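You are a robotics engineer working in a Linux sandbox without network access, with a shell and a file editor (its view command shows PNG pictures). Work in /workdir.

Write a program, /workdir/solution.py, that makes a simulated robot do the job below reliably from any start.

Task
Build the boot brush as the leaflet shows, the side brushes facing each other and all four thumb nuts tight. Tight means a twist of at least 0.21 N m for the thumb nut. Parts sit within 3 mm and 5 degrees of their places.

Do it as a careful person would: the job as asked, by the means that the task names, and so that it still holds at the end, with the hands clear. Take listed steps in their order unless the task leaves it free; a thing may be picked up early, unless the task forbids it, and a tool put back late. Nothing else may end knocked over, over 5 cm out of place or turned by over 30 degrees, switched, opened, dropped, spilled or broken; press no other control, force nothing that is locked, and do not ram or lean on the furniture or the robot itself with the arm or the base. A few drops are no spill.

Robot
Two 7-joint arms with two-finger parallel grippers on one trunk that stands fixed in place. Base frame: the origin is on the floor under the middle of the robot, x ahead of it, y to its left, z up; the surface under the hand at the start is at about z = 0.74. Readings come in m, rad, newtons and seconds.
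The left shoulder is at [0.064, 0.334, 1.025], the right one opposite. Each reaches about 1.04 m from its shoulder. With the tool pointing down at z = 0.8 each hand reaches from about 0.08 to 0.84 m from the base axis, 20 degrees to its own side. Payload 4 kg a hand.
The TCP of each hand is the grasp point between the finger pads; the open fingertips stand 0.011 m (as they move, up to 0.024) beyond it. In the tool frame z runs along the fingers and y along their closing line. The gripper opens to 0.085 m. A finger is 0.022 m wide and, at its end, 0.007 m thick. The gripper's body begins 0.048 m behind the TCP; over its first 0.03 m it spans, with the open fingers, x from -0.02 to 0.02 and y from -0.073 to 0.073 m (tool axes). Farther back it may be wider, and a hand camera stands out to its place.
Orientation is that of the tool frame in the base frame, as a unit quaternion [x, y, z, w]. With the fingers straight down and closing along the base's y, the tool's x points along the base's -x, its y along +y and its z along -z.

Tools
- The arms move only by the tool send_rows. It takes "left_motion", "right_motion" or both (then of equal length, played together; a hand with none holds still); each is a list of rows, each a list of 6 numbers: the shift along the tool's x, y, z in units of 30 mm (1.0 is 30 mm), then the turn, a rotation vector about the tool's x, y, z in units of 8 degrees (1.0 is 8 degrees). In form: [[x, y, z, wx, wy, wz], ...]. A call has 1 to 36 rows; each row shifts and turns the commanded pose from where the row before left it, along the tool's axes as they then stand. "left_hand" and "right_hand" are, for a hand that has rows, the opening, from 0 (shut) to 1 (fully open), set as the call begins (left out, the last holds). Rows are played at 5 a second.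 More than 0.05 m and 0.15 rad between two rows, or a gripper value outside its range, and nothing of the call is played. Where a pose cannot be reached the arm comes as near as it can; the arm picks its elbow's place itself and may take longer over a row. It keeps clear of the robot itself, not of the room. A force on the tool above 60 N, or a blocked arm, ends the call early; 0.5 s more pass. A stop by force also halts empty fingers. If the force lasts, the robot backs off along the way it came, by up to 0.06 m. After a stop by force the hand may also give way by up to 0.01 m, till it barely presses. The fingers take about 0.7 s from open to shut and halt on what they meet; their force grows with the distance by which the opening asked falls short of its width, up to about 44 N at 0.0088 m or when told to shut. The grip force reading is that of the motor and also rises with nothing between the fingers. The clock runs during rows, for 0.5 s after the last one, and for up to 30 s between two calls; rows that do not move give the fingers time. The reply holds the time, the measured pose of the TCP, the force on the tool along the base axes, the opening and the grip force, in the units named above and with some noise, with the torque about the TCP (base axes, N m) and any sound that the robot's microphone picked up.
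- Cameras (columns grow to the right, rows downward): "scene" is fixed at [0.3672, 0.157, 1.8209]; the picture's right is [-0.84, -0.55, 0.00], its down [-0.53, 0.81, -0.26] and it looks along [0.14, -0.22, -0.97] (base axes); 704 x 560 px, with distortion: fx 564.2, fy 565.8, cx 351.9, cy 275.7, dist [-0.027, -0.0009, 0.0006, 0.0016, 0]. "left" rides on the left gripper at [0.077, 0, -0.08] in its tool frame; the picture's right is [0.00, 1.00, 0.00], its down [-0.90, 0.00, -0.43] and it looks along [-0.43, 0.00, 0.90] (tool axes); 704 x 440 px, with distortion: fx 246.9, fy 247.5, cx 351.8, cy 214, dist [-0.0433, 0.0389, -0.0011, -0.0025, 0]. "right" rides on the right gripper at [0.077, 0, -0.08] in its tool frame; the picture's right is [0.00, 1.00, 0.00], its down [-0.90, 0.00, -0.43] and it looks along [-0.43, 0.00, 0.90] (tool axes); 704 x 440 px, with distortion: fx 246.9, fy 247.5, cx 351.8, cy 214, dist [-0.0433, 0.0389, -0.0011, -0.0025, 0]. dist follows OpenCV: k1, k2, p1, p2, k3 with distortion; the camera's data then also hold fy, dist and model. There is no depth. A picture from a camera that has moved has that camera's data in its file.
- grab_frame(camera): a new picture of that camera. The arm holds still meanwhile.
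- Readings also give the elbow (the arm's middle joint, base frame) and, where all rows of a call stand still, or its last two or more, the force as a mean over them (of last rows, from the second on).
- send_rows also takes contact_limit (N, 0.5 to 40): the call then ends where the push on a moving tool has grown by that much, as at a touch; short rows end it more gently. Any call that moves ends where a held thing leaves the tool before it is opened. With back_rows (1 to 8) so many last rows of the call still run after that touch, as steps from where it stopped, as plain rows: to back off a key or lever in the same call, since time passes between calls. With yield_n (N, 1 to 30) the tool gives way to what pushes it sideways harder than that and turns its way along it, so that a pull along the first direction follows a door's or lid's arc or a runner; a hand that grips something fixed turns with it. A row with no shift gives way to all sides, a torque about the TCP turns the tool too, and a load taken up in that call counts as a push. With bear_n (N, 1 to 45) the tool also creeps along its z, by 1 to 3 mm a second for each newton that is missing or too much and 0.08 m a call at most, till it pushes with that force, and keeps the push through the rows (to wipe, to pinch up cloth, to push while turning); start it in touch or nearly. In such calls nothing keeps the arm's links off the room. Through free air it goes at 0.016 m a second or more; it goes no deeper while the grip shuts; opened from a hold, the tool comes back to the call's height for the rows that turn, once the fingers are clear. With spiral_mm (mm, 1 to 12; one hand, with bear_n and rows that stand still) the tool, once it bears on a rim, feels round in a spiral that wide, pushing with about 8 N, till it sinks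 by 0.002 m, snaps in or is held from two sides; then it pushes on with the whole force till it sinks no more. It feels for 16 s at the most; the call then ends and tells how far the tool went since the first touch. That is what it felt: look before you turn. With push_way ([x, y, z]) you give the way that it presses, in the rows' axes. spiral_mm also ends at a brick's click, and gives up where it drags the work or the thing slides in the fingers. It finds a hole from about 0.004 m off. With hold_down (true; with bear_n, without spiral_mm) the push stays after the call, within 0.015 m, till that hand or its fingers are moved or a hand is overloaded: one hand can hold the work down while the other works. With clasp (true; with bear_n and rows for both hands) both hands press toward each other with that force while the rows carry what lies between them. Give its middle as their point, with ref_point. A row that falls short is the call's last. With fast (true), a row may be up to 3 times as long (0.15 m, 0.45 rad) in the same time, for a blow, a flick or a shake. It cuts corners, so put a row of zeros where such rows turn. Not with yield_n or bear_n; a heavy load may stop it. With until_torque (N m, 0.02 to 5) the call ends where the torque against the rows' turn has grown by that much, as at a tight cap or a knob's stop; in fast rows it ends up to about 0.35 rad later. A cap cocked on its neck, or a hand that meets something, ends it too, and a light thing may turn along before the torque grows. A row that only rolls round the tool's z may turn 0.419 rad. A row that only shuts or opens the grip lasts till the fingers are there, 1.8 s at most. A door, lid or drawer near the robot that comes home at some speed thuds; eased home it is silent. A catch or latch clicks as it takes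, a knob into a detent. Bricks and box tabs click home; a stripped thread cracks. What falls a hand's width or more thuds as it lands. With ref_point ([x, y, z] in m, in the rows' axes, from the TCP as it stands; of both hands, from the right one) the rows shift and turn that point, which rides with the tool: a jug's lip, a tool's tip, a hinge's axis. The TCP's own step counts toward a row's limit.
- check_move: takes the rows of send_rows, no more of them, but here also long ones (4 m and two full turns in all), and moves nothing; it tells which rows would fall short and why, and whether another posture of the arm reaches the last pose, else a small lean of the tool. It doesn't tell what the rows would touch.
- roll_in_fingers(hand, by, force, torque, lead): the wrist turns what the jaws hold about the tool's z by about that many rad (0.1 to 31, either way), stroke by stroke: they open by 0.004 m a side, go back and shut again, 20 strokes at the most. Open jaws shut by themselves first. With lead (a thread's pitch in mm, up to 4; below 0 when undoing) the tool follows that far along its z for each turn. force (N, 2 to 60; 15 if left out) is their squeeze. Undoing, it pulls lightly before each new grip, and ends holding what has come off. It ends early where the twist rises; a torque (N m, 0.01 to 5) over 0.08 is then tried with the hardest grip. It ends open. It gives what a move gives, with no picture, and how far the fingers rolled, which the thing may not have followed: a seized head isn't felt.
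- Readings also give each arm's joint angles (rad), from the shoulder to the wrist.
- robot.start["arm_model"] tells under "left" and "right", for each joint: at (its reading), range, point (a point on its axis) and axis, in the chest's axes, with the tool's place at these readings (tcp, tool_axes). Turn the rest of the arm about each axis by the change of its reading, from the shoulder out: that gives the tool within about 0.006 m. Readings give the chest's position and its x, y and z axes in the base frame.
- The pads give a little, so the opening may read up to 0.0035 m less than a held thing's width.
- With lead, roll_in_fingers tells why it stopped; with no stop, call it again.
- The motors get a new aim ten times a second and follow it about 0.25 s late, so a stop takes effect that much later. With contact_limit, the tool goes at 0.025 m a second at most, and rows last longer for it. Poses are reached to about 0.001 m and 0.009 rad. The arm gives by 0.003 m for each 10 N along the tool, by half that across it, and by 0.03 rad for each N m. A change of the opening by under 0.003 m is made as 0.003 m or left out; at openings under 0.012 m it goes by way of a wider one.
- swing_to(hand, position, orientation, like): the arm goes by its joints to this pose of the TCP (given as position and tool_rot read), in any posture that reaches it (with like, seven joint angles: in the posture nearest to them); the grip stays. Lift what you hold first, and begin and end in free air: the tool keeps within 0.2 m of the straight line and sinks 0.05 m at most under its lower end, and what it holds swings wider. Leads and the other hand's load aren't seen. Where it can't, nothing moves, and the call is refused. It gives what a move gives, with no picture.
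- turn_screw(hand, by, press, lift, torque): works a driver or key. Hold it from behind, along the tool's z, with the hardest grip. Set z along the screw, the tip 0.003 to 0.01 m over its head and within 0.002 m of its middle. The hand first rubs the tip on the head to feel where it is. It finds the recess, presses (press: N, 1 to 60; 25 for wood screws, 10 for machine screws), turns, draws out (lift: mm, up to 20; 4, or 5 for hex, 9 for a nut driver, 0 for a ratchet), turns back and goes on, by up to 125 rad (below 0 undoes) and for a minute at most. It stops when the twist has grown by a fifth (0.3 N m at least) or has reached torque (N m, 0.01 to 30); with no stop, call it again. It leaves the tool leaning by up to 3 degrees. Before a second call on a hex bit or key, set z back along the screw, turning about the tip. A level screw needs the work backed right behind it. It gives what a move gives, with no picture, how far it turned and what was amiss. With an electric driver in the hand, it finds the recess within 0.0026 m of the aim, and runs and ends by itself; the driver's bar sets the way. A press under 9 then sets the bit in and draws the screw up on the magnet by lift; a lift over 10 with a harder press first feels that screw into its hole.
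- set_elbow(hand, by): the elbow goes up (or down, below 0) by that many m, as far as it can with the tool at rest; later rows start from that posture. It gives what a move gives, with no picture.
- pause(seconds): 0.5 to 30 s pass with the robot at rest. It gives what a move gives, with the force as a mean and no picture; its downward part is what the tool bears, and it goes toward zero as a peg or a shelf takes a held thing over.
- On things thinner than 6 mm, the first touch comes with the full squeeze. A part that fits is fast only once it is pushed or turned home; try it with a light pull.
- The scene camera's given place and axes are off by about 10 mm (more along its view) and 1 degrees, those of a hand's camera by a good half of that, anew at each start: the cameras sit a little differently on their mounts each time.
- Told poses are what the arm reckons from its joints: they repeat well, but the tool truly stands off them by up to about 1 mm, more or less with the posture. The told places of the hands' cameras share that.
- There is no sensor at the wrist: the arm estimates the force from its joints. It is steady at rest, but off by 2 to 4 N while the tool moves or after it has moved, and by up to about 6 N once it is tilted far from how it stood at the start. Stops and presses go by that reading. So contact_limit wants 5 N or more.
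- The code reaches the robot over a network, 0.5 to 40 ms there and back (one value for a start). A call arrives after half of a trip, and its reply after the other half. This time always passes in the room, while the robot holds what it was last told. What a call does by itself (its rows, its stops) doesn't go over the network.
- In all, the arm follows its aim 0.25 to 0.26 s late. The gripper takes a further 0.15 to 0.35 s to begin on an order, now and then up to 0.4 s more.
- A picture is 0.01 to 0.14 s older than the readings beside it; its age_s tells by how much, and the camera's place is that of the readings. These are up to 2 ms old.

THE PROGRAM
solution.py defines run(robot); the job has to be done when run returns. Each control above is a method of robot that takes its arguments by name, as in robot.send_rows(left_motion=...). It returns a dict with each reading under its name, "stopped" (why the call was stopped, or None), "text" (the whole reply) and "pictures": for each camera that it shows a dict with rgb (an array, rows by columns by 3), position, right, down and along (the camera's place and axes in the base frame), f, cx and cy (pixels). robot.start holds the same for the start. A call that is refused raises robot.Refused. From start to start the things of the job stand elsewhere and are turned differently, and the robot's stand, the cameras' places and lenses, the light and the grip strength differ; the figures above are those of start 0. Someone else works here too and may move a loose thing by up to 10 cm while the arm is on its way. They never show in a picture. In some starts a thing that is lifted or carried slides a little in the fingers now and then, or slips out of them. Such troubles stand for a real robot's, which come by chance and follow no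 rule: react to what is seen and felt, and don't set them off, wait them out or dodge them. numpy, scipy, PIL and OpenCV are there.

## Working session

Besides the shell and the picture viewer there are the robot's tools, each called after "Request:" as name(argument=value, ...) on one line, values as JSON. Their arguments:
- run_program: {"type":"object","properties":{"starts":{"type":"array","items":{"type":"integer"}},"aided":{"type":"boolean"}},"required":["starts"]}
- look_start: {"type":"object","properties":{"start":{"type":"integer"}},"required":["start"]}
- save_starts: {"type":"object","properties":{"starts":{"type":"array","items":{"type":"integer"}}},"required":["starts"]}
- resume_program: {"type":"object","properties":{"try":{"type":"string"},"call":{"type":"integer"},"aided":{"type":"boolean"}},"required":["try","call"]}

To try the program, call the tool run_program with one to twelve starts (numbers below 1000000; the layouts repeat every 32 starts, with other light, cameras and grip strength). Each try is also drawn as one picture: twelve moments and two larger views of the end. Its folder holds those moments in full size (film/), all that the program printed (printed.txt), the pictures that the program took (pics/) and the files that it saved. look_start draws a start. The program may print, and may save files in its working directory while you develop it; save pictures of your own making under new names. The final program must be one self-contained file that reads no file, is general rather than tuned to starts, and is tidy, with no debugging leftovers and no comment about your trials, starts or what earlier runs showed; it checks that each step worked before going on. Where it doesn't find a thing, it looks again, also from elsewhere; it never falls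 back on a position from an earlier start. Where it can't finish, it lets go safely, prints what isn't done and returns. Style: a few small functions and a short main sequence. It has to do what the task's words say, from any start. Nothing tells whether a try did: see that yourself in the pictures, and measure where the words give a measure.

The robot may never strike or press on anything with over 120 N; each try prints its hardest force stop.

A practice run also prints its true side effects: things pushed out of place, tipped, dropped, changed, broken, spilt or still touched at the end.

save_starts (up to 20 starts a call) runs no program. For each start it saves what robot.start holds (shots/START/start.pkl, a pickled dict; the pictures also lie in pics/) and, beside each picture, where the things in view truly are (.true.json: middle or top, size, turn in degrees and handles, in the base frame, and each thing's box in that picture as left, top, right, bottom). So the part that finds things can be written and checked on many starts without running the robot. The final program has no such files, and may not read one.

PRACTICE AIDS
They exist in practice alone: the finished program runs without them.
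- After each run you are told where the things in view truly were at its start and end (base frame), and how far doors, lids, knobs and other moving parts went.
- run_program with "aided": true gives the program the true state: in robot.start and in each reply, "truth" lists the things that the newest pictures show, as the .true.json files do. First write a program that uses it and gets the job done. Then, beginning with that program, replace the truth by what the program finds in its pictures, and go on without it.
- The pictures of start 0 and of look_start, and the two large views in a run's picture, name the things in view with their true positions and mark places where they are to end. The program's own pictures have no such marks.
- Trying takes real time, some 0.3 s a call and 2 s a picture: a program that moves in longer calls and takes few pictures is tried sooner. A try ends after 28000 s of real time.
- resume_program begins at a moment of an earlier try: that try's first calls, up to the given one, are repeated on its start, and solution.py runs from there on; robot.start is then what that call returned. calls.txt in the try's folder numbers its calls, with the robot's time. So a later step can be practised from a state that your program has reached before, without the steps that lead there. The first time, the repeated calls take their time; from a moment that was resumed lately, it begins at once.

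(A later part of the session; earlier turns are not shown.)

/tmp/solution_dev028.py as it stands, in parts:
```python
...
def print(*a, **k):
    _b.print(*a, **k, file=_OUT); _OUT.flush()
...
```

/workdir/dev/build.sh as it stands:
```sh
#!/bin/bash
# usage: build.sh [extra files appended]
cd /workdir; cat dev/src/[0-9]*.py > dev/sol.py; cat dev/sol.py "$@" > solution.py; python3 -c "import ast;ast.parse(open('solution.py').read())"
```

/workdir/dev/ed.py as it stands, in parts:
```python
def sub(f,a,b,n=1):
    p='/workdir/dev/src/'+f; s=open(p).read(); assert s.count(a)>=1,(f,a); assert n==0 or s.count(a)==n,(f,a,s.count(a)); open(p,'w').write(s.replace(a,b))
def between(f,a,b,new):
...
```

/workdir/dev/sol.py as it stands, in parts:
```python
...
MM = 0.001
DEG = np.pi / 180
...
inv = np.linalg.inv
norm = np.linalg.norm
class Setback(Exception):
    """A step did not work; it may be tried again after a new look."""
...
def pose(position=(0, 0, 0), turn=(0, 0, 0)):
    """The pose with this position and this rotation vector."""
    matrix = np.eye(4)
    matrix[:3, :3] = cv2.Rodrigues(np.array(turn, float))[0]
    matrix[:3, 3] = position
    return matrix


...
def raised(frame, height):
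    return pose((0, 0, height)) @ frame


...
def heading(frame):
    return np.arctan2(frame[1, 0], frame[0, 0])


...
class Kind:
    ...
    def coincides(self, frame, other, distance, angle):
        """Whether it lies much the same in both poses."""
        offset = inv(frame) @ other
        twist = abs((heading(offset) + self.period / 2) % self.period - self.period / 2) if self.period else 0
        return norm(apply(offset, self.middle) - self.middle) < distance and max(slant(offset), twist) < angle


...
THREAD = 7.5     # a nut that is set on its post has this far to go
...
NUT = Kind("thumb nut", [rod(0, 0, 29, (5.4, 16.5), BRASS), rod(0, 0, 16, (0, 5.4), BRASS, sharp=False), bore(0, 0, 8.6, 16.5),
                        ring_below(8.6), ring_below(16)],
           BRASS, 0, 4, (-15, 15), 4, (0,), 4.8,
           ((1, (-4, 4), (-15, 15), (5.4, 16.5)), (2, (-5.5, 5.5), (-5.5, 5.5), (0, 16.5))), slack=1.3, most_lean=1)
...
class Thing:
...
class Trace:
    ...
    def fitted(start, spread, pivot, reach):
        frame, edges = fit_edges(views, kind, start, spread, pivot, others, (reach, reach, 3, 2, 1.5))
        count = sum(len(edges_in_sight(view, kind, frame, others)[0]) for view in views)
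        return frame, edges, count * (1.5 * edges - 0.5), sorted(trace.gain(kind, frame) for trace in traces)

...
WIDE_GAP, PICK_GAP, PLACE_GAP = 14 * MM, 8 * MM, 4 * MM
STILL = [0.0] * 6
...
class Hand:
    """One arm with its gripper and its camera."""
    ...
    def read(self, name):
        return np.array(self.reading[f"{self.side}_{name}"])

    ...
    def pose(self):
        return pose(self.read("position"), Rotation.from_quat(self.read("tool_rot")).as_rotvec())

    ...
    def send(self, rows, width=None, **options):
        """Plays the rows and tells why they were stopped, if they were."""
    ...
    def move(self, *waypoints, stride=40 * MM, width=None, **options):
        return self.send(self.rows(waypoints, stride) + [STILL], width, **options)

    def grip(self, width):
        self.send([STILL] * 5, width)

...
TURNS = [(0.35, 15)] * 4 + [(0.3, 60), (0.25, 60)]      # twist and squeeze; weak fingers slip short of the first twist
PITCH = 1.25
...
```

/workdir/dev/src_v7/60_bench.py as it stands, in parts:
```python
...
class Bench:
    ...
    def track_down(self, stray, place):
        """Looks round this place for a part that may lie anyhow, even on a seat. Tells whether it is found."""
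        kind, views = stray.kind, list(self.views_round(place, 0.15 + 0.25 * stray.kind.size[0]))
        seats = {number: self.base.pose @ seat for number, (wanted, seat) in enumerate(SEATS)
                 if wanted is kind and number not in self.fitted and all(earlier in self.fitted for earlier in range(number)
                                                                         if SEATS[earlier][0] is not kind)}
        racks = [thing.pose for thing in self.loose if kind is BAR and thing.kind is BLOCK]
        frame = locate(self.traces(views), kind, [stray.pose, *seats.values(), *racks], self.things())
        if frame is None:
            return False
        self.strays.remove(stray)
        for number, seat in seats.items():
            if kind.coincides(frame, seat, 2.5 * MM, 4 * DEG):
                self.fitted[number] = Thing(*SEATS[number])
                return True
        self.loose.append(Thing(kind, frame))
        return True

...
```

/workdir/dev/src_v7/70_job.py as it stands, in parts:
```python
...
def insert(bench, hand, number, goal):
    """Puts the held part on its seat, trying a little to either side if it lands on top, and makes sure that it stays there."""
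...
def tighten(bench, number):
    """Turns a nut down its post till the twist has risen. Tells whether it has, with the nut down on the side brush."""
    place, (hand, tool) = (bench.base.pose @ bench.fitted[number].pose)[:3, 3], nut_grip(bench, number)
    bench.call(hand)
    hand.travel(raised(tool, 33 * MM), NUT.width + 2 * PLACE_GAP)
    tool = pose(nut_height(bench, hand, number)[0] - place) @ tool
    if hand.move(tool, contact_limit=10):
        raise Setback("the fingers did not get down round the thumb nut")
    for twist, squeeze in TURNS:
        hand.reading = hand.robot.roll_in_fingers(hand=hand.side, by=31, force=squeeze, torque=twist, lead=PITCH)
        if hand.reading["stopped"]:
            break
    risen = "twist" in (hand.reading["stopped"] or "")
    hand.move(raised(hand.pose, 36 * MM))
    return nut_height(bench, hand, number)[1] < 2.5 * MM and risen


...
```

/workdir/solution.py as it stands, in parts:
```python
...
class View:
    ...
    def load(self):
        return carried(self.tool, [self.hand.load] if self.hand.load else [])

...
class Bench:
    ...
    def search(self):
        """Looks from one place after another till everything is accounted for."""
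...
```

```bash
cd /workdir; cat > dev/measure.py <<'EOF'
# ---- development only: measures a nut's twist
def run(robot):
    hand=min((Hand(robot,s) for s in ('left','right')),key=lambda h:h.pose[2,3])
    for twist,squeeze in TURNS[3:]:
        hand.reading=r=robot.roll_in_fingers(hand=hand.side,by=31,force=squeeze,torque=twist,lead=PITCH)
        print(twist,squeeze,'|',r['stopped'],'|',[l for l in r['text'].split('\n') if 'roll' in l or 'twist' in l])
        if r['stopped']: break
    for way in (1,-1):
        hand.grip(0); hand.reading=robot.pause(seconds=1); t0=hand.read('torque')[2]; out=[]
        for k in range(12):
            hand.send([[0,0,0,0,0,way*.25],STILL,STILL]); out.append(round(float(hand.read('torque')[2]-t0),3))
        print('way',way,'grip',hand.read('grasp_force'),out)
        hand.grip(.04)
EOF
bash dev/build.sh dev/measure.py
```

```text
(no output)
```

Request:
resume_program(try="runs/044_start423", call=359)

```text
start 423: the program ran to its end; ended at 1732 s after 33 calls; force stops 0; side effects: none; picture: runs/045_start423/film.png
truly, at the start (base frame, m): boot brush base middle [0.551, -0.101, 0.79], turned -91.0 degrees; sole brush middle [0.408, 0.182, 0.759], turned -70.0 degrees; sole brush middle [0.429, 0.341, 0.759], turned 10.0 degrees; sole brush middle [0.543, 0.197, 0.759], turned -68.0 degrees; mud bar middle [0.683, 0.255, 0.771], turned -111.0 degrees; side brush middle [0.579, 0.083, 0.76], turned 83.0 degrees; side brush middle [0.557, -0.338, 0.76], turned -95.0 degrees; post spacer middle [0.448, -0.265, 0.757], turned -43.0 degrees; post spacer middle [0.582, -0.423, 0.757], turned 61.0 degrees; post spacer middle [0.719, -0.425, 0.757], turned -29.0 degrees; post spacer middle [0.411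, -0.505, 0.757], turned -143.0 degrees; thumb nut middle [0.716, -0.26, 0.748], turned 57.0 degrees; thumb nut middle [0.41, -0.401, 0.748], turned 112.0 degrees; thumb nut middle [0.508, -0.458, 0.748], turned -58.0 degrees; thumb nut middle [0.534, -0.588, 0.748], turned -135.0 degrees
truly, at the end (base frame, m): boot brush base middle [0.552, -0.101, 0.79], turned -91.0 degrees; sole brush middle [0.508, -0.101, 0.773], turned -90.0 degrees; sole brush middle [0.57, -0.102, 0.773], turned -90.0 degrees; sole brush middle [0.632, -0.102, 0.773], turned -90.0 degrees; mud bar middle [0.456, -0.101, 0.777], turned -91.0 degrees; side brush middle [0.563, -0.188, 0.809], turned 89.0 degrees; side brush middle [0.564, -0.015, 0.809], turned -91.0 degrees; post spacer middle [0.504, -0.001, 0.771], turned 15.0 degrees; post spacer middle [0.624, -0.002, 0.771], turned 104.0 degrees; post spacer middle [0.622, -0.202, 0.771], turned 45.0 degrees; post spacer middle [0.502, -0.201, 0.771], turned -90.0 degrees; thumb nut middle [0.622, -0.202, 0.837], turned 60.0 degrees; thumb nut middle [0.624, -0.002, 0.837], turned 96.0 degrees; thumb nut middle [0.502, -0.201, 0.837], turned -56.0 degrees; thumb nut middle [0.504, -0.001, 0.837], turned -119.0 degrees; boot brush leaflet middle [0.881, 0.001, 0.873], turned -80.0 degrees
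0.35 15 | None | ['fingers rolled: 12.566']
0.3 60 | None | ['fingers rolled: 9.442']
0.25 60 | None | ['fingers rolled: 9.425']
way 1 grip 19.7 [0.28, 0.05, 0.09, 0.09, 0.16, 0.08, 0.03, 0.0, -0.01, 0.1, 0.04, 0.06]
way -1 grip 20.1 [-0.09, -0.18, -0.12, -0.07, -0.06, -0.02, -0.09, -0.08, -0.21, -0.28, -0.29, -0.18]
```

```bash
cd /workdir; cat > dev/measure.py <<'EOF'
# ---- development only: measures a nut's twist
def run(robot):
    hand=min((Hand(robot,s) for s in ('left','right')),key=lambda h:h.pose[2,3])
    def yaw():
        r=robot.grab_frame(camera=hand.side)
        t=min((t for t in r['truth'] if t['name']=='thumb nut'),key=lambda t:norm(np.array(t['centre'][:2])-hand.pose[:2,3]))
        return t.get('yaw'),round(t['centre'][2],4)
    home=hand.pose
    def turn(way,limit,shut,n=10):
        hand.grip(0 if shut else .04)
        stop=hand.send([[0,0,0,0,0,way*.4]]*n,until_torque=limit); went=heading(inv(home)@hand.pose)/DEG; g=float(hand.read('grasp_force'))
        hand.grip(.04); hand.move(home)
        return ('STOP' if stop else 'none'),round(went,1),g,yaw()
    print('start',yaw())
    for limit in (.05,.1,.15): print('open',limit,[turn(1,limit,False)[0] for _ in range(3)])
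    for limit in (.08,.12,.16,.21,.25,.3,.35):
        for _ in range(3): print('shut',limit,*turn(1,limit,True))
    for twist,squeeze in TURNS[3:]:
        hand.reading=r=robot.roll_in_fingers(hand=hand.side,by=31,force=squeeze,torque=twist,lead=PITCH)
        print(twist,squeeze,'|',r['stopped'],'|',r.get('fingers rolled'),yaw())
        if r['stopped']: break
    home=hand.pose
    for limit in (.16,.21,.25,.3):
        for _ in range(3): print('after',limit,*turn(1,limit,True))
EOF
bash dev/build.sh dev/measure.py
```

```text
(no output)
```

Request:
resume_program(try="runs/044_start423", call=359, aided=true)

```text
start 423: the program ran to its end; ended at 1841 s after 213 calls; force stops 0; side effects: none; picture: runs/046_start423/film.png
truly, at the start (base frame, m): boot brush base middle [0.551, -0.101, 0.79], turned -91.0 degrees; sole brush middle [0.408, 0.182, 0.759], turned -70.0 degrees; sole brush middle [0.429, 0.341, 0.759], turned 10.0 degrees; sole brush middle [0.543, 0.197, 0.759], turned -68.0 degrees; mud bar middle [0.683, 0.255, 0.771], turned -111.0 degrees; side brush middle [0.579, 0.083, 0.76], turned 83.0 degrees; side brush middle [0.557, -0.338, 0.76], turned -95.0 degrees; post spacer middle [0.448, -0.265, 0.757], turned -43.0 degrees; post spacer middle [0.582, -0.423, 0.757], turned 61.0 degrees; post spacer middle [0.719, -0.425, 0.757], turned -29.0 degrees; post spacer middle [0.411, -0.505, 0.757], turned -143.0 degrees; thumb nut middle [0.716, -0.26, 0.748], turned 57.0 degrees; thumb nut middle [0.41, -0.401, 0.748], turned 112.0 degrees; thumb nut middle [0.508, -0.458, 0.748], turned -58.0 degrees; thumb nut middle [0.534, -0.588, 0.748], turned -135.0 degrees
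truly, at the end (base frame, m): boot brush base middle [0.562, -0.106, 0.79], turned -95.0 degrees; sole brush middle [0.518, -0.102, 0.773], turned -95.0 degrees; sole brush middle [0.58, -0.107, 0.773], turned -95.0 degrees; sole brush middle [0.642, -0.113, 0.773], turned -95.0 degrees; mud bar middle [0.466, -0.098, 0.777], turned -95.0 degrees; side brush middle [0.566, -0.193, 0.809], turned 85.0 degrees; side brush middle [0.581, -0.021, 0.809], turned -95.0 degrees; post spacer middle [0.522, -0.002, 0.771], turned 10.0 degrees; post spacer middle [0.642, -0.013, 0.771], turned 99.0 degrees; post spacer middle [0.623, -0.212, 0.771], turned 41.0 degrees; post spacer middle [0.504, -0.201, 0.771], turned -95.0 degrees; thumb nut middle [0.624, -0.212, 0.837], turned 55.0 degrees; thumb nut middle [0.642, -0.013, 0.837], turned 84.0 degrees; thumb nut middle [0.504, -0.201, 0.837], turned -61.0 degrees; thumb nut middle [0.522, -0.002, 0.837], turned -124.0 degrees; boot brush leaflet middle [0.881, 0.001, 0.873], turned -80.0 degrees
start (98.0, 0.837)
open 0.05 ['STOP', 'none', 'STOP']
open 0.1 ['none', 'none', 'none']
open 0.15 ['none', 'none', 'STOP']
shut 0.08 STOP 0.8 20.4 (98.0, 0.837)
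shut 0.08 STOP 12.0 19.6 (98.0, 0.837)
shut 0.08 STOP 2.4 20.2 (98.0, 0.837)
shut 0.12 STOP 10.2 20.0 (98.0, 0.837)
shut 0.12 STOP 9.7 19.9 (98.0, 0.837)
shut 0.12 STOP 11.8 19.7 (98.0, 0.837)
shut 0.16 STOP 9.4 19.7 (99.0, 0.837)
shut 0.16 STOP 10.5 20.0 (99.0, 0.837)
shut 0.16 STOP 11.3 19.4 (98.0, 0.837)
shut 0.21 STOP 10.8 19.4 (98.0, 0.837)
shut 0.21 STOP 11.7 19.3 (98.0, 0.837)
shut 0.21 STOP 11.6 19.4 (98.0, 0.837)
shut 0.25 none 28.4 19.7 (98.0, 0.837)
shut 0.25 none 28.5 19.9 (98.0, 0.837)
shut 0.25 STOP 12.8 19.7 (98.0, 0.837)
shut 0.3 STOP 13.7 20.0 (98.0, 0.837)
shut 0.3 STOP 11.7 19.9 (98.0, 0.837)
shut 0.3 STOP 16.0 19.6 (98.0, 0.837)
shut 0.35 STOP 12.0 20.5 (98.0, 0.837)
shut 0.35 none 28.5 19.6 (98.0, 0.837)
shut 0.35 none 28.4 20.1 (98.0, 0.837)
0.35 15 | the grip shut on nothing | 0.0 (84.0, 0.837)
after 0.16 none 31.9 10.9 (84.0, 0.837)
after 0.16 STOP 11.2 16.5 (84.0, 0.837)
after 0.16 none 32.3 16.0 (84.0, 0.837)
after 0.21 STOP 31.0 15.9 (84.0, 0.837)
after 0.21 STOP 31.8 16.2 (84.0, 0.837)
after 0.21 none 32.0 14.9 (84.0, 0.837)
after 0.25 STOP 29.8 16.5 (84.0, 0.837)
after 0.25 none 31.9 16.6 (84.0, 0.837)
after 0.25 STOP 29.6 16.5 (84.0, 0.837)
after 0.3 none 32.0 16.7 (84.0, 0.837)
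after 0.3 STOP 29.1 13.6 (84.0, 0.837)
after 0.3 none 31.9 16.4 (84.0, 0.837)
```

```bash
cd /workdir; bash dev/build.sh; cmp solution.py dev/clean_v7.py && echo clean; grep -n "roll_in" -B4 -A3 runs/046_start423/calls.txt | tail -9; cd dev; export OMP_NUM_THREADS=1; cat > t91.py <<'EOF'
import glob,pickle,re,os,numpy as np
rows=[]
for d in sorted(glob.glob('/workdir/runs/*')):
    if not os.path.exists(d+'/log.txt') or not os.path.exists(d+'/views.pkl'): continue
    L=[l for l in open(d+'/log.txt') if 'roll_in_fingers' in l]
    if not L: continue
    V=pickle.load(open(d+'/views.pkl','rb'))
    g={s:[e['reading'][s+'_grasp_force'] for e in V if e['side']==s and e.get('load',('',))[0]=='thumb nut'] for s in ('left','right')}
    seq=''
    for l in L:
        t=re.search(r"'torque': ([\d.]+)",l); side=l.split()[2]
        seq+=(f"{side}{t.group(1) if t else ''}{'T' if 'twist' in l else '?'} " if 'STOP' in l else '.')
    rows.append((np.median(g['left']+g['right']) if g['left']+g['right'] else 0,os.path.basename(d),{s:round(float(np.median(v)),1) for s,v in g.items() if v},seq))
for r in sorted(rows): print(r[1],r[2],r[3][:90])
EOF
python3 t91.py | cut -c1-170
```

```text
clean
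--
507-507 1689.4 s send_rows
508-508 1691.3 s send_rows
509-509 1692.8 s send_rows
510-510 1692.8 s grab_frame
511:511 1711.2 s roll_in_fingers
512-512 1711.3 s grab_frame
513-513 1712.8 s send_rows
514-514 1715.4 s send_rows
021_start204 {} ....
021_start207 {} ..
022_start215 {} ..r0.35T ..r0.35T ..r0.35T ..l0.35T 
022_start222 {} ..r0.35T 
022_start223 {} ..r0.35T ..r0.35T ..r0.35T ...l0.35T 
024_start256 {} ..r0.35T 
024_start257 {} ..r0.35T ...l0.35T ...r0.35T 
024_start258 {} ...l0.35T ..l0.35T ...l0.35T l0.35T 
024_start259 {} ..r0.35T ...r0.35T ...r0.35T ..l0.35T 
024_start260 {} ..r0.35T ..r0.35T ..r0.35T ..r0.35T 
024_start261 {} ..r0.35T ..r0.35T ..r0.35T ..l0.35T l0.35T 
024_start262 {} ..r0.35T ..r0.35T ..r0.35T ..r0.35T 
024_start263 {} ..r0.35T .....r0.35T ....r0.35T ........r0.35T 
024_start264 {} ..l0.35T ..r0.35T ..l0.35T 
024_start269 {} ...l0.35T ..r0.35T ..l0.35T ..l0.35T 
024_start278 {} ..r0.35T ..r0.35T ..l0.35T ..r0.35T r0.35T 
028_start302 {'left': 20.6, 'right': 20.8} ....r0.3T ...r0.35T ....r0.3T ..l0.35T 
030_start343 {'left': 22.7, 'right': 22.9} ...r0.35T ....l0.3T ....r0.3T ..l0.35T 
030_start340 {'right': 22.9} ...r0.35T ..r0.35T ...r0.35T ...r0.35T 
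028_start296 {'left': 23.7, 'right': 23.7} ...l0.35T ....r0.3? ..r0.35T ...r0.35T .....r0.25T 
030_start348 {'left': 23.9, 'right': 23.9} ....r0.3T ..r0.35T ..r0.35T ..l0.35T 
030_start351 {'left': 27.1, 'right': 27.1} ..r0.35T ..r0.35T ..r0.35T ...l0.35T 
028_start297 {'left': 27.6, 'right': 27.8} ..r0.35T ..l0.35T ...r0.35T ...l0.35T 
028_start312 {'right': 29.0} ..r0.35T ..r0.35T ..r0.35T ..r0.35T 
028_start300 {'left': 30.1, 'right': 29.8} ..r0.35T ...r0.35T ..l0.35T ..l0.35T 
030_start339 {'left': 30.7, 'right': 30.9} ..l0.35T ..r0.35T ..r0.35T ..l0.35T 
028_start289 {'left': 31.9, 'right': 31.9} ..r0.35T ..l0.35T ..r0.35T ..r0.35T 
028_start299 {'left': 31.8, 'right': 32.0} ..r0.35T ...r0.35T ...r0.35T ..l0.35T 
028_start305 {'left': 34.0, 'right': 33.8} ..r0.35T ..l0.35T ..r0.35T ..r0.35T 
028_start310 {'left': 33.6, 'right': 34.0} ..r0.35T ..r0.35T ..l0.35T ..r0.35T 
030_start338 {'left': 33.9, 'right': 33.6} ..r0.35T ..l0.35T ..r0.35T ...l0.35T 
028_start303 {'right': 35.9} ...r0.35T ..r0.35T ..r0.35T ...r0.35T 
030_start341 {'left': 40.1, 'right': 39.8} ..r0.35T ..r0.35T ..r0.35T ..l0.35T 
028_start304 {'left': 40.7, 'right': 41.0} ..r0.35T ..r0.35T ..l0.35T ..r0.35T 
030_start349 {'right': 41.5} ..r0.35T ..r0.35T ..r0.35T ..r0.35T 
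030_start350 {'left': 41.9, 'right': 41.8} ..r0.35T ..r0.35T ..l0.35T ..r0.35T 
```

View /workdir/runs/046_start423/film.png

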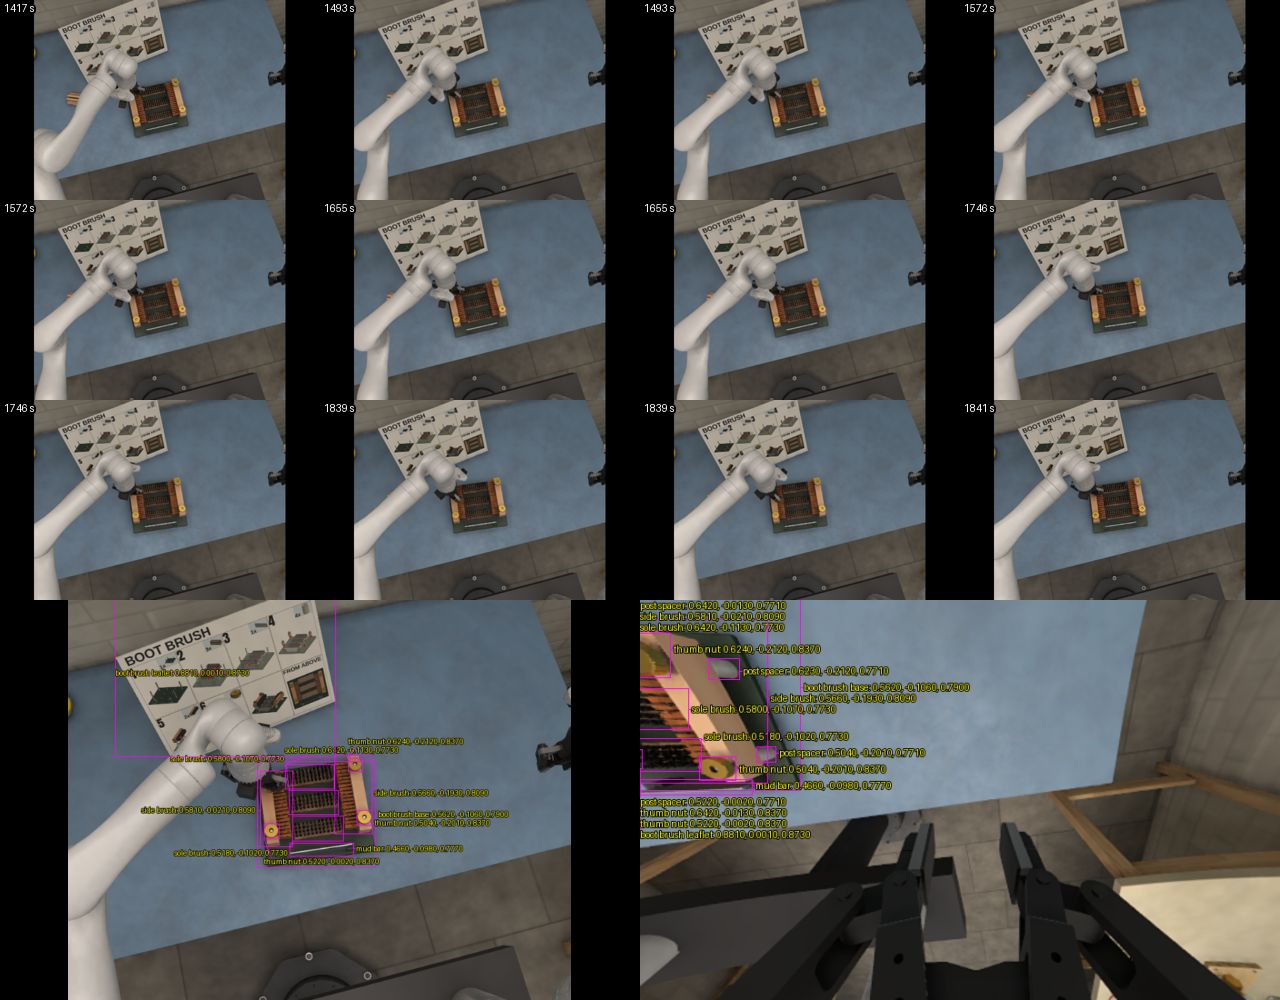

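```bash
cd /workdir; grep -h "roll_in_fingers" runs/0[23]*/log.txt | grep STOP | sed 's/.*STOP //' | cut -c1-60 | sort | uniq -c | sort -rn | head; grep -n "roll_in" runs/044_start421/calls.txt | tail -4; grep -n "roll_in" runs/044_start413/calls.txt | head -4; ls dev/*.md dev/notes* 2>/dev/null; for f in runs/0*/printed.txt; do grep -l -i "twist" $f; done | head
```

```text
     12 the twist at the wrist rose to the torque asked for  9.652  
     12 the twist at the wrist rose to the torque asked for  8.762  
      8 the twist at the wrist rose to the torque asked for  0.035  
      5 the twist at the wrist rose to the torque asked for  6.51  
      4 the twist at the wrist rose to the torque asked for  8.744  
      4 the twist at the wrist rose to the torque asked fo  9.652 
      3 the twist at the wrist rose to the torque asked for  9.634  
      3 the twist at the wrist rose to the torque asked for  9.442  
      3 the twist at the wrist rose to the torque asked for  4.712  
      3 the twist at the wrist rose to the torque asked for  10.105 
347:347 1186.6 s roll_in_fingers
388:388 1322.2 s roll_in_fingers
389:389 1381.7 s roll_in_fingers
390:390 1444.9 s roll_in_fingers
257:257 565.1 s roll_in_fingers
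258:258 625.2 s roll_in_fingers
259:259 678.7 s roll_in_fingers
286:286 782.1 s roll_in_fingers
runs/017_start0/printed.txt
```

```bash
cd /workdir; cut -c1-220 runs/017_start0/printed.txt | head -50; ls runs | sed -n 15,30p
```

```text
  roll: t458 tcp[ 455.5 -203.7  854.4] w44.1 F[-1.2 -0.9 -0.3] T[ 0.1  -0.11 -0.17] gf0.0 stop=the twist at the wrist rose to the torque asked for | fingers rolled: 12.479 strokes: 6
{'stopped': 'the twist at the wrist rose to the torque asked for', 'time': 458.4, 'fingers rolled': 12.479, 'strokes': 6} 152.14239716529846
[([0.454, -0.205, 0.837], 148.0, 0)] [([0.505, -0.166, 0.807], 91.0, 33), ([0.511, -0.018, 0.809], -89.0, 2)] [([0.501, -0.104, 0.79], -89.0, 0)]
  roll: t470 tcp[ 455.3 -203.9  854.5] w44.1 F[-0.6 -0.2  0.1] T[-0.06 -0.07 -0.23] gf0.1 stop=the twist at the wrist rose to the torque asked for | fingers rolled: 0.0 strokes: 2
{'stopped': 'the twist at the wrist rose to the torque asked for', 'time': 470.5, 'fingers rolled': 0.0, 'strokes': 2} 178.5705623626709
[([0.454, -0.205, 0.837], 148.0, 0)] [([0.505, -0.166, 0.807], 91.0, 33), ([0.511, -0.018, 0.809], -89.0, 2)] [([0.501, -0.104, 0.79], -89.0, 0)]
time: 470.5
left_position: [0.4181, 0.47, 1.0492]
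left_tool_rot: [0.999, 0.038, 0.001, 0.001]
left_force: [0.2, 1.6, -1.4]
left_mean force: [0.23, 1.68, -1.39]
left_torque: [-0.29, -0.15, -0.1]
left_width: 0.0122
left_grasp_force: 0.1
left_joint angles: [0.335, 0.241, 0.906, 1.656, -0.195, 1.337, 0.524]
left_elbow: [0.1619, 0.303, 1.432]
right_position: [0.4553, -0.2039, 0.8545]
right_tool_rot: [0.766, -0.643, -0.007, -0.001]
right_force: [-0.6, -0.2, 0.1]
right_mean force: [-0.71, -0.21, 0.01]
right_torque: [-0.06, -0.07, -0.23]
right_width: 0.0441
right_grasp_force: 0.1
right_joint angles: [0.62, 0.525, 0.459, 1.902, -0.333, 0.796, -1.374]
right_elbow: [0.237, -0.211, 1.388]
chest position: [0.0001, -0.0001, 1.0248]
chest axes: [[1.0, 0.0, 0.0], [0.0, 1.0, 0.0], [0.0, 0.0, 1.0]]
fingers rolled: 0.0
strokes: 2
stopped: the twist at the wrist rose to the torque asked for
  shut: t473 tcp[ 455.4 -203.9  854.7] w29.3 F[-0.7 -0.3  0.2] T[-0.06 -0.08 -0.22] gf43.8 stop= | 
  twist: t474 tcp[ 455.3 -203.8  854.6] w29.3 F[-0.5  0.8  0.2] T[-0.16 -0.11 -0.21] gf43.3 stop=stopped in row 3 (right hand): the torque grew by the amount asked; the commanded pose is  | 
[ 0.621  0.524  0.459  1.904 -0.335  0.792 -1.375]
  twist: t475 tcp[ 455.3 -203.8  854.6] w29.3 F[-0.6  0.6  0.1] T[-0.12 -0.13 -0.12] gf43.2 stop=stopped in row 3 (right hand): the torque grew by the amount asked; the commanded pose is  | 
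[ 0.621  0.522  0.459  1.906 -0.335  0.791 -1.377]
017_start0
018_start0
019_start10
019_start17
019_start2
019_start23
019_start31
019_start4
020_start101
020_start102
020_start103
020_start104
020_start107
020_start109
020_start112
020_start120
```

```bash
cd /workdir; grep -B1 -A6 "roll_in_fingers.*STOP" runs/028_start296/log.txt | grep -v "twist" | sed -n 8,24p | cut -c1-200; cat > dev/measure.py <<'EOF'
# ---- development only: measures the twist at which the fingers slip
def run(robot):
    hand=min((Hand(robot,s) for s in ('left','right')),key=lambda h:h.pose[2,3])
    home=hand.pose
    def turn(limit,shut):
        hand.grip(0 if shut else .04)
        stop=hand.send([[0,0,0,0,0,.4]]*8,until_torque=limit)
        hand.grip(.04); hand.move(home)
        return bool(stop)
    limits={False:.08,True:.3}; seen={False:[],True:[]}
    for _ in range(50):
        for shut in (False,True):
            stop=turn(limits[shut],shut); seen[shut].append((round(limits[shut],2),int(stop)))
            limits[shut]=max(.02,limits[shut]+(.02 if stop else -.02))
    for shut in seen:
        a=np.array(seen[shut]); print('shut' if shut else 'open','mean threshold',a[5:,0].mean().round(3),'sd',a[5:,0].std().round(3),{t:f"{int(a[a[:,0]==t,1].sum())}/{(a[:,0]==t).sum()}" for t in sorted(set(a[:,0].tolist()))})
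EOF
bash dev/build.sh dev/measure.py
```

```text
--
    #340 t1216 r roll_in_fingers {'by': 31, 'force': 15, 'torque': 0.35, 'lead': 1.25} p[668.  -74.8 856.3] w45.3 F[ 0.3 -0.9 -0.4]   6.318  
    #341 t1248 r roll_in_fingers {'by': 31, 'force': 60, 'torque': 0.3, 'lead': 1.25} p[668.  -74.9 856.5] w30.0 F[ 0.3 -0.9  0.2] STOP the arm has no room for the strokes  0.035  
    #342 t1250 r 2  p[666.8 -74.5 860.3] w30.0 F[  4.   -1.3 -11.7]     
  refit_base [v89 cpu0.5] seat moved [-0.08  0.24  0.13] [-0.09  0.03 -0.03] edges 0.65 0.67
  nut_height [v89 cpu0.7] to go -0.1 edges 0.74 true-est [-0.37  0.58  0.04] yaw 31.0 tilt 0
== 11 thumb nut (fitted)
    #344 t1252 r 36 {'right_hand': 0.447} p[666.  -72.3 879. ] w38.1 F[ 0.9  0.1 -0.1]     
    #345 t1253 r 4 {'right_hand': 0.447} p[666.  -71.8 879.5] w38.1 F[ 0.8 -0.7 -0.4]     
--
    #351 t1410 r roll_in_fingers {'by': 31, 'force': 15, 'torque': 0.35, 'lead': 1.25} p[671.5 -75.2 852.7] w44.1 F[ 1.3 -0.8 -1. ]   5.288  
    #353 t1468 r 2  p[672.  -74.9 889.2] w44.1 F[ 1.7 -0.1  0.1]     
  refit_base [v91 cpu0.5] seat moved [ 0.53 -0.68 -0.47] [-0.13  0.07 -0.07] edges 0.77 0.76
  nut_height [v91 cpu0.7] to go 0.7 edges 0.8 true-est [-0.11  1.   -0.22] yaw 13.0 tilt 0
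== 12 thumb nut
  choose_plan [v91 cpu0.2] right thumb nut at [889.19 -18.96 740.  ] h0.00 s0.00 lean 35/35 off [-9.98 -0.   30.3 ] w30+8 goal None cost 0.71
    #355 t1475 r 26 {'right_hand': 1.0} p[879.7 -20.1 904.4] w85.2 F[ 0.2 -2.4 -2.8]     
```

Request:
resume_program(try="runs/044_start423", call=359)

```text
start 423: the program ran to its end; ended at 2181 s after 400 calls; force stops 0; side effects: none; picture: runs/047_start423/film.png
truly, at the start (base frame, m): boot brush base middle [0.551, -0.101, 0.79], turned -91.0 degrees; sole brush middle [0.408, 0.182, 0.759], turned -70.0 degrees; sole brush middle [0.429, 0.341, 0.759], turned 10.0 degrees; sole brush middle [0.543, 0.197, 0.759], turned -68.0 degrees; mud bar middle [0.683, 0.255, 0.771], turned -111.0 degrees; side brush middle [0.579, 0.083, 0.76], turned 83.0 degrees; side brush middle [0.557, -0.338, 0.76], turned -95.0 degrees; post spacer middle [0.448, -0.265, 0.757], turned -43.0 degrees; post spacer middle [0.582, -0.423, 0.757], turned 61.0 degrees; post spacer middle [0.719, -0.425, 0.757], turned -29.0 degrees; post spacer middle [0.411, -0.505, 0.757], turned -143.0 degrees; thumb nut middle [0.716, -0.26, 0.748], turned 57.0 degrees; thumb nut middle [0.41, -0.401, 0.748], turned 112.0 degrees; thumb nut middle [0.508, -0.458, 0.748], turned -58.0 degrees; thumb nut middle [0.534, -0.588, 0.748], turned -135.0 degrees
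truly, at the end (base frame, m): boot brush base middle [0.552, -0.101, 0.79], turned -91.0 degrees; sole brush middle [0.508, -0.101, 0.773], turned -90.0 degrees; sole brush middle [0.57, -0.102, 0.773], turned -90.0 degrees; sole brush middle [0.632, -0.102, 0.773], turned -90.0 degrees; mud bar middle [0.456, -0.101, 0.777], turned -91.0 degrees; side brush middle [0.563, -0.188, 0.809], turned 89.0 degrees; side brush middle [0.564, -0.015, 0.809], turned -91.0 degrees; post spacer middle [0.504, -0.001, 0.771], turned 15.0 degrees; post spacer middle [0.624, -0.002, 0.771], turned 104.0 degrees; post spacer middle [0.622, -0.202, 0.771], turned 45.0 degrees; post spacer middle [0.502, -0.201, 0.771], turned -90.0 degrees; thumb nut middle [0.622, -0.202, 0.837], turned 60.0 degrees; thumb nut middle [0.624, -0.002, 0.837], turned 95.0 degrees; thumb nut middle [0.502, -0.201, 0.837], turned -56.0 degrees; thumb nut middle [0.504, -0.001, 0.837], turned -119.0 degrees; boot brush leaflet middle [0.881, 0.001, 0.873], turned -80.0 degrees
open mean threshold 0.063 sd 0.021 {0.02: '2/2', 0.04: '8/10', 0.06: '10/18', 0.08: '3/13', 0.1: '2/5', 0.12: '0/2'}
shut mean threshold 0.306 sd 0.046 {0.2: '1/1', 0.22: '1/2', 0.24: '3/4', 0.26: '3/6', 0.28: '1/5', 0.3: '6/8', 0.32: '4/10', 0.34: '2/6', 0.36: '3/5', 0.38: '0/3'}
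```

```bash
cd /workdir; python3 - <<'EOF'
import glob,json,os
d='runs/044_start417'
fs=sorted(glob.glob(d+'/pics/*.json'))
for i,f in enumerate(fs):
    j=json.load(open(f))
    if 28<=i<=72: print(i,os.path.basename(f)[:-5],[round(x,3) for x in j['position']],end=' | ')
EOF
```

```text
28 105_left [0.64, 0.097, 0.962] | 29 107_left [0.639, 0.099, 0.897] | 30 115_left [0.639, 0.097, 0.962] | 31 117_left [0.685, 0.297, 0.961] | 32 121_left [0.684, 0.299, 0.897] | 33 127_left [0.659, -0.025, 0.965] | 34 129_left [0.657, -0.025, 0.898] | 35 138_left [0.655, -0.025, 0.952] | 36 140_left [0.783, 0.206, 0.885] | 37 143_left [0.782, 0.207, 0.852] | 38 149_left [0.432, 0.119, 0.91] | 39 151_left [0.432, 0.118, 0.864] | 40 168_left [0.371, -0.244, 0.885] | 41 171_left [0.463, 0.028, 1.021] | 42 175_right [0.38, -0.147, 1.004] | 43 177_right [0.504, -0.075, 1.005] | 44 179_right [0.586, -0.198, 1.005] | 45 182_right [0.47, -0.286, 1.006] | 46 186_left [0.556, -0.165, 0.962] | 47 189_left [0.558, -0.164, 0.892] | 48 206_right [0.439, 0.119, 0.989] | 49 208_right [0.44, 0.118, 0.942] | 50 223_left [0.465, 0.029, 1.02] | 51 225_left [0.452, 0.108, 1.005] | 52 227_left [0.577, 0.032, 1.006] | 53 229_left [0.661, 0.151, 1.005] | 54 231_left [0.549, 0.244, 1.006] | 55 235_right [0.63, 0.149, 0.964] | 56 238_right [0.632, 0.149, 0.945] | 57 244_right [0.461, 0.122, 0.965] | 58 246_right [0.46, 0.122, 0.919] | 59 258_right [0.461, 0.122, 0.946] | 60 261_right [0.576, -0.272, 0.963] | 61 264_right [0.593, -0.285, 0.916] | 62 269_right [0.508, 0.136, 0.998] | 63 271_right [0.511, 0.137, 0.996] | 64 281_right [0.509, 0.137, 0.961] | 65 284_left [0.797, 0.052, 0.989] | 66 287_left [0.796, 0.046, 0.944] | 67 293_left [0.679, 0.085, 1.023] | 68 295_left [0.68, 0.085, 1.024] | 69 302_left [0.682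, 0.085, 0.989] | 70 305_right [0.823, -0.22, 0.98] | 71 309_right [0.824, -0.222, 0.936] | 72 314_right [0.532, -0.05, 1.017] | 
```

```bash
cd /workdir; python3 - <<'EOF'
import cv2,numpy as np
d='runs/044_start417/pics/'
ns=['143_left','149_left','151_left','168_left','177_right','189_left','206_right','208_right','227_left','238_right','246_right','258_right']
T=[]
for n in ns:
    im=cv2.imread(d+n+'.png')[:400,110:600].copy(); cv2.putText(im,n,(5,20),0,.6,(0,255,255),2); T.append(im)
cv2.imwrite('/tmp/o.png',np.vstack([np.hstack(T[i:i+4]) for i in (0,4,8)]))
EOF
awk '$1>=125 && $1<=215' runs/044_start417/calls.txt | awk '{printf "%s:%s:%s ",$1,$2,substr($4,1,4)}'
```

```text
125:261.5:send 126:262.4:send 127:263.3:send 128:264.3:send 129:267.4:send 130:268.7:paus 131:271.1:send 132:272.2:send 133:278.1:send 134:281.3:send 135:282.6:paus 136:284.4:send 137:286.3:send 138:287.4:send 139:287.4:grab 140:288.6:send 141:292.8:send 142:292.8:grab 143:299.5:send 144:306.3:send 145:306.3:grab 146:309.9:send 147:309.9:grab 148:313.5:send 149:313.5:grab 150:317.1:send 151:317.2:grab 152:330.4:send 153:335.8:send 154:335.8:grab 155:338.3:send 156:339.4:send 157:339.5:grab 158:340.9:send 159:343.7:send 160:345.6:send 161:351.7:send 162:356.4:send 163:358.2:send 164:359.3:send 165:361.8:send 166:363.8:send 167:365.7:send 168:367.4:send 169:369.4:send 170:373.2:send 171:380.5:send 172:380.6:grab 173:382.1:send 174:382.1:grab 175:383.4:send 176:387.1:send 177:388.4:paus 178:390.3:send 179:391.2:send 180:393.2:send 181:395.4:send 182:396.4:send 183:398.3:send 184:399.2:send 185:400.2:send 186:406.6:send 187:412.9:send 188:412.9:grab 189:415.4:send 190:415.4:grab 191:419.0:send 192:419.1:grab 193:422.7:send 194:422.7:grab 195:426.3:send 196:426.3:grab 197:436.4:send 198:442.5:send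 199:442.6:grab 200:445.4:send 201:446.4:send 202:446.4:grab 203:447.7:send 204:450.5:send 205:452.4:send 206:459.4:send 207:459.5:grab 208:461.0:send 209:461.0:grab 210:462.4:send 211:463.3:send 212:464.2:send 213:468.2:send 214:471.0:send 215:472.1:send 
```

View /tmp/o.png

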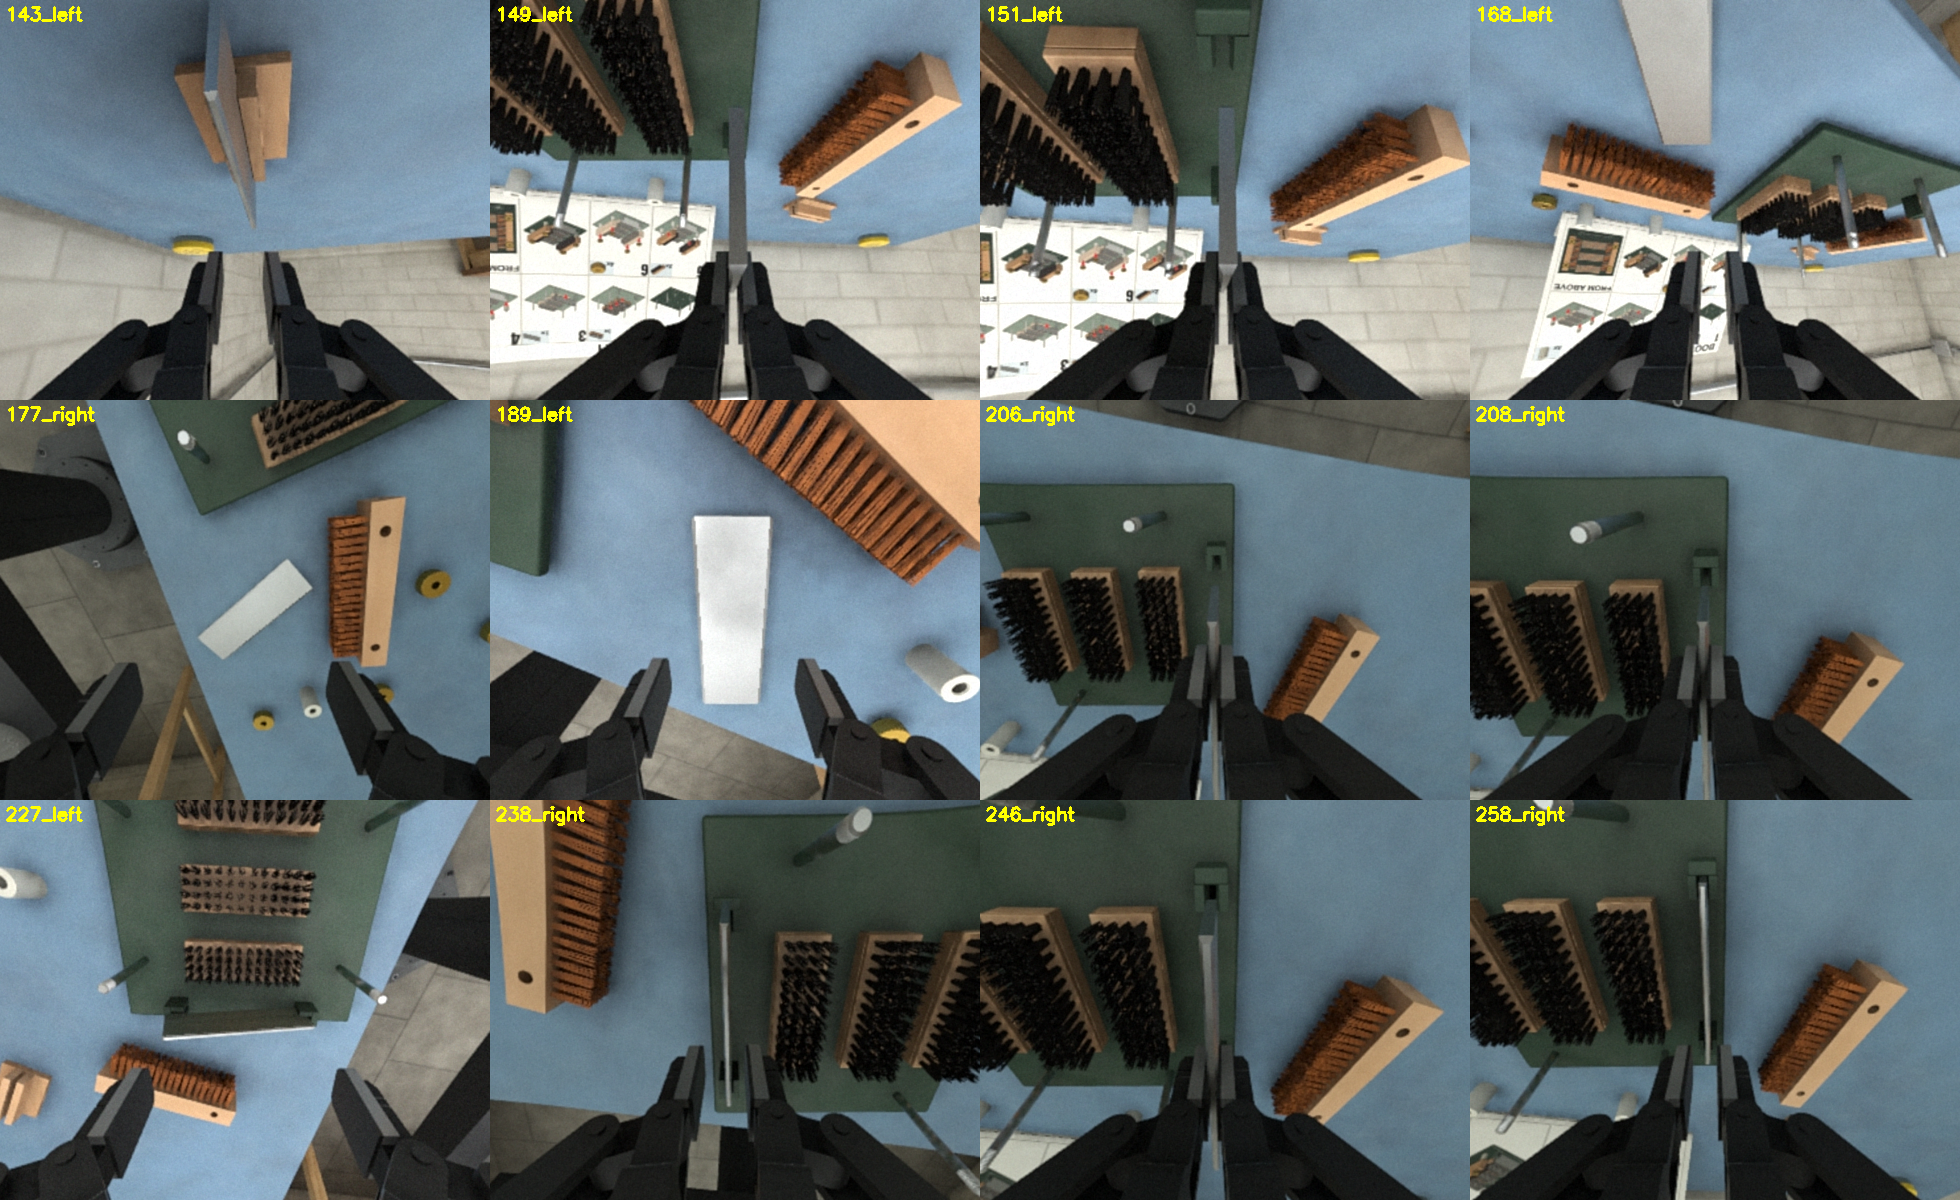

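```bash
cd /workdir; grep -l "not seen on its post" runs/*/log.txt runs/*/printed.txt 2>/dev/null | head; cat > /tmp/e3.py <<'EOF'
import sys; sys.path.insert(0,'/workdir/dev')
from ed import *
sub('70_job.py','''    risen = "twist" in (hand.reading["stopped"] or "")
''','''    risen = "twist" in (hand.reading["stopped"] or "")
    hand.grip(NUT.width + 2 * PICK_GAP)
''')
sub('60_bench.py','''        for number, seat in seats.items():
            if kind.coincides(frame, seat, 2.5 * MM, 4 * DEG):
''','''        depths = (0, THREAD / 2, THREAD) if kind is NUT else (0,)       # a nut may have gone down its thread
        for (number, seat), depth in product(seats.items(), depths):
            if kind.coincides(frame, raised(seat, -depth * MM), 2.5 * MM, 4 * DEG):
''')
EOF
python3 /tmp/e3.py; cat > dev/nutlost.py <<'EOF'
# ---- development only: pretends that a tightened nut is not seen
_ONCE=[]
_nh=nut_height
def nut_height(bench,hand,number):
    r=_nh(bench,hand,number)
    if r[1]<2.5*MM and not _ONCE:
        _ONCE.append(1); bench.strays.append(Thing(NUT,bench.base.pose@bench.fitted.pop(number).pose))
        raise Setback("forced: a thumb nut is not seen on its post")
    return r
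_fp2=fit_part
def fit_part(bench,number): return number>10 or _fp2(bench,number)
EOF
bash dev/build.sh dev/dbg.py dev/nutlost.py dev/trace.py
```

```text
(no output)
```

Request:
run_program(starts=[413], aided=true)

```text
start 413: the program ran to its end; ended at 747 s after 286 calls; force stops 0; side effects: none; picture: runs/048_start413/film.png
truly, at the start (base frame, m): boot brush base middle [0.532, -0.112, 0.79], turned -101.0 degrees; sole brush middle [0.405, 0.141, 0.759], turned 100.0 degrees; sole brush middle [0.582, 0.105, 0.759], turned -124.0 degrees; sole brush middle [0.514, 0.324, 0.759], turned -10.0 degrees; mud bar middle [0.729, 0.158, 0.771], turned -118.0 degrees; side brush middle [0.744, -0.079, 0.76], turned 3.0 degrees; side brush middle [0.633, -0.527, 0.76], turned 144.0 degrees; post spacer middle [0.698, -0.225, 0.757], turned -75.0 degrees; post spacer middle [0.526, -0.432, 0.757], turned -124.0 degrees; post spacer middle [0.498, -0.324, 0.757], turned -159.0 degrees; post spacer middle [0.792, -0.269, 0.757], turned 71.0 degrees; thumb nut middle [0.446, -0.492, 0.748], turned -81.0 degrees; thumb nut middle [0.471, -0.391, 0.748], turned -57.0 degrees; thumb nut middle [0.749, -0.205, 0.748], turned 117.0 degrees; thumb nut middle [0.69, -0.357, 0.748], turned -61.0 degrees; bar block middle [0.729, 0.158, 0.753], turned -28.0 degrees
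truly, at the end (base frame, m): boot brush base middle [0.532, -0.112, 0.79], turned -101.0 degrees; sole brush middle [0.49, -0.104, 0.773], turned 80.0 degrees; sole brush middle [0.551, -0.115, 0.773], turned -101.0 degrees; sole brush middle [0.611, -0.127, 0.773], turned -100.0 degrees; mud bar middle [0.438, -0.095, 0.777], turned -101.0 degrees; side brush middle [0.559, -0.03, 0.809], turned -101.0 degrees; side brush middle [0.528, -0.199, 0.809], turned 79.0 degrees; post spacer middle [0.583, -0.224, 0.771], turned -71.0 degrees; post spacer middle [0.466, -0.201, 0.771], turned -180.0 degrees; post spacer middle [0.503, -0.005, 0.772], turned -124.0 degrees; post spacer middle [0.62, -0.027, 0.772], turned 120.0 degrees; thumb nut middle [0.446, -0.492, 0.748], turned -81.0 degrees; thumb nut middle [0.471, -0.391, 0.748], turned -57.0 degrees; thumb nut middle [0.749, -0.205, 0.748], turned 117.0 degrees; thumb nut middle [0.466, -0.201, 0.837], turned -61.0 degrees
```

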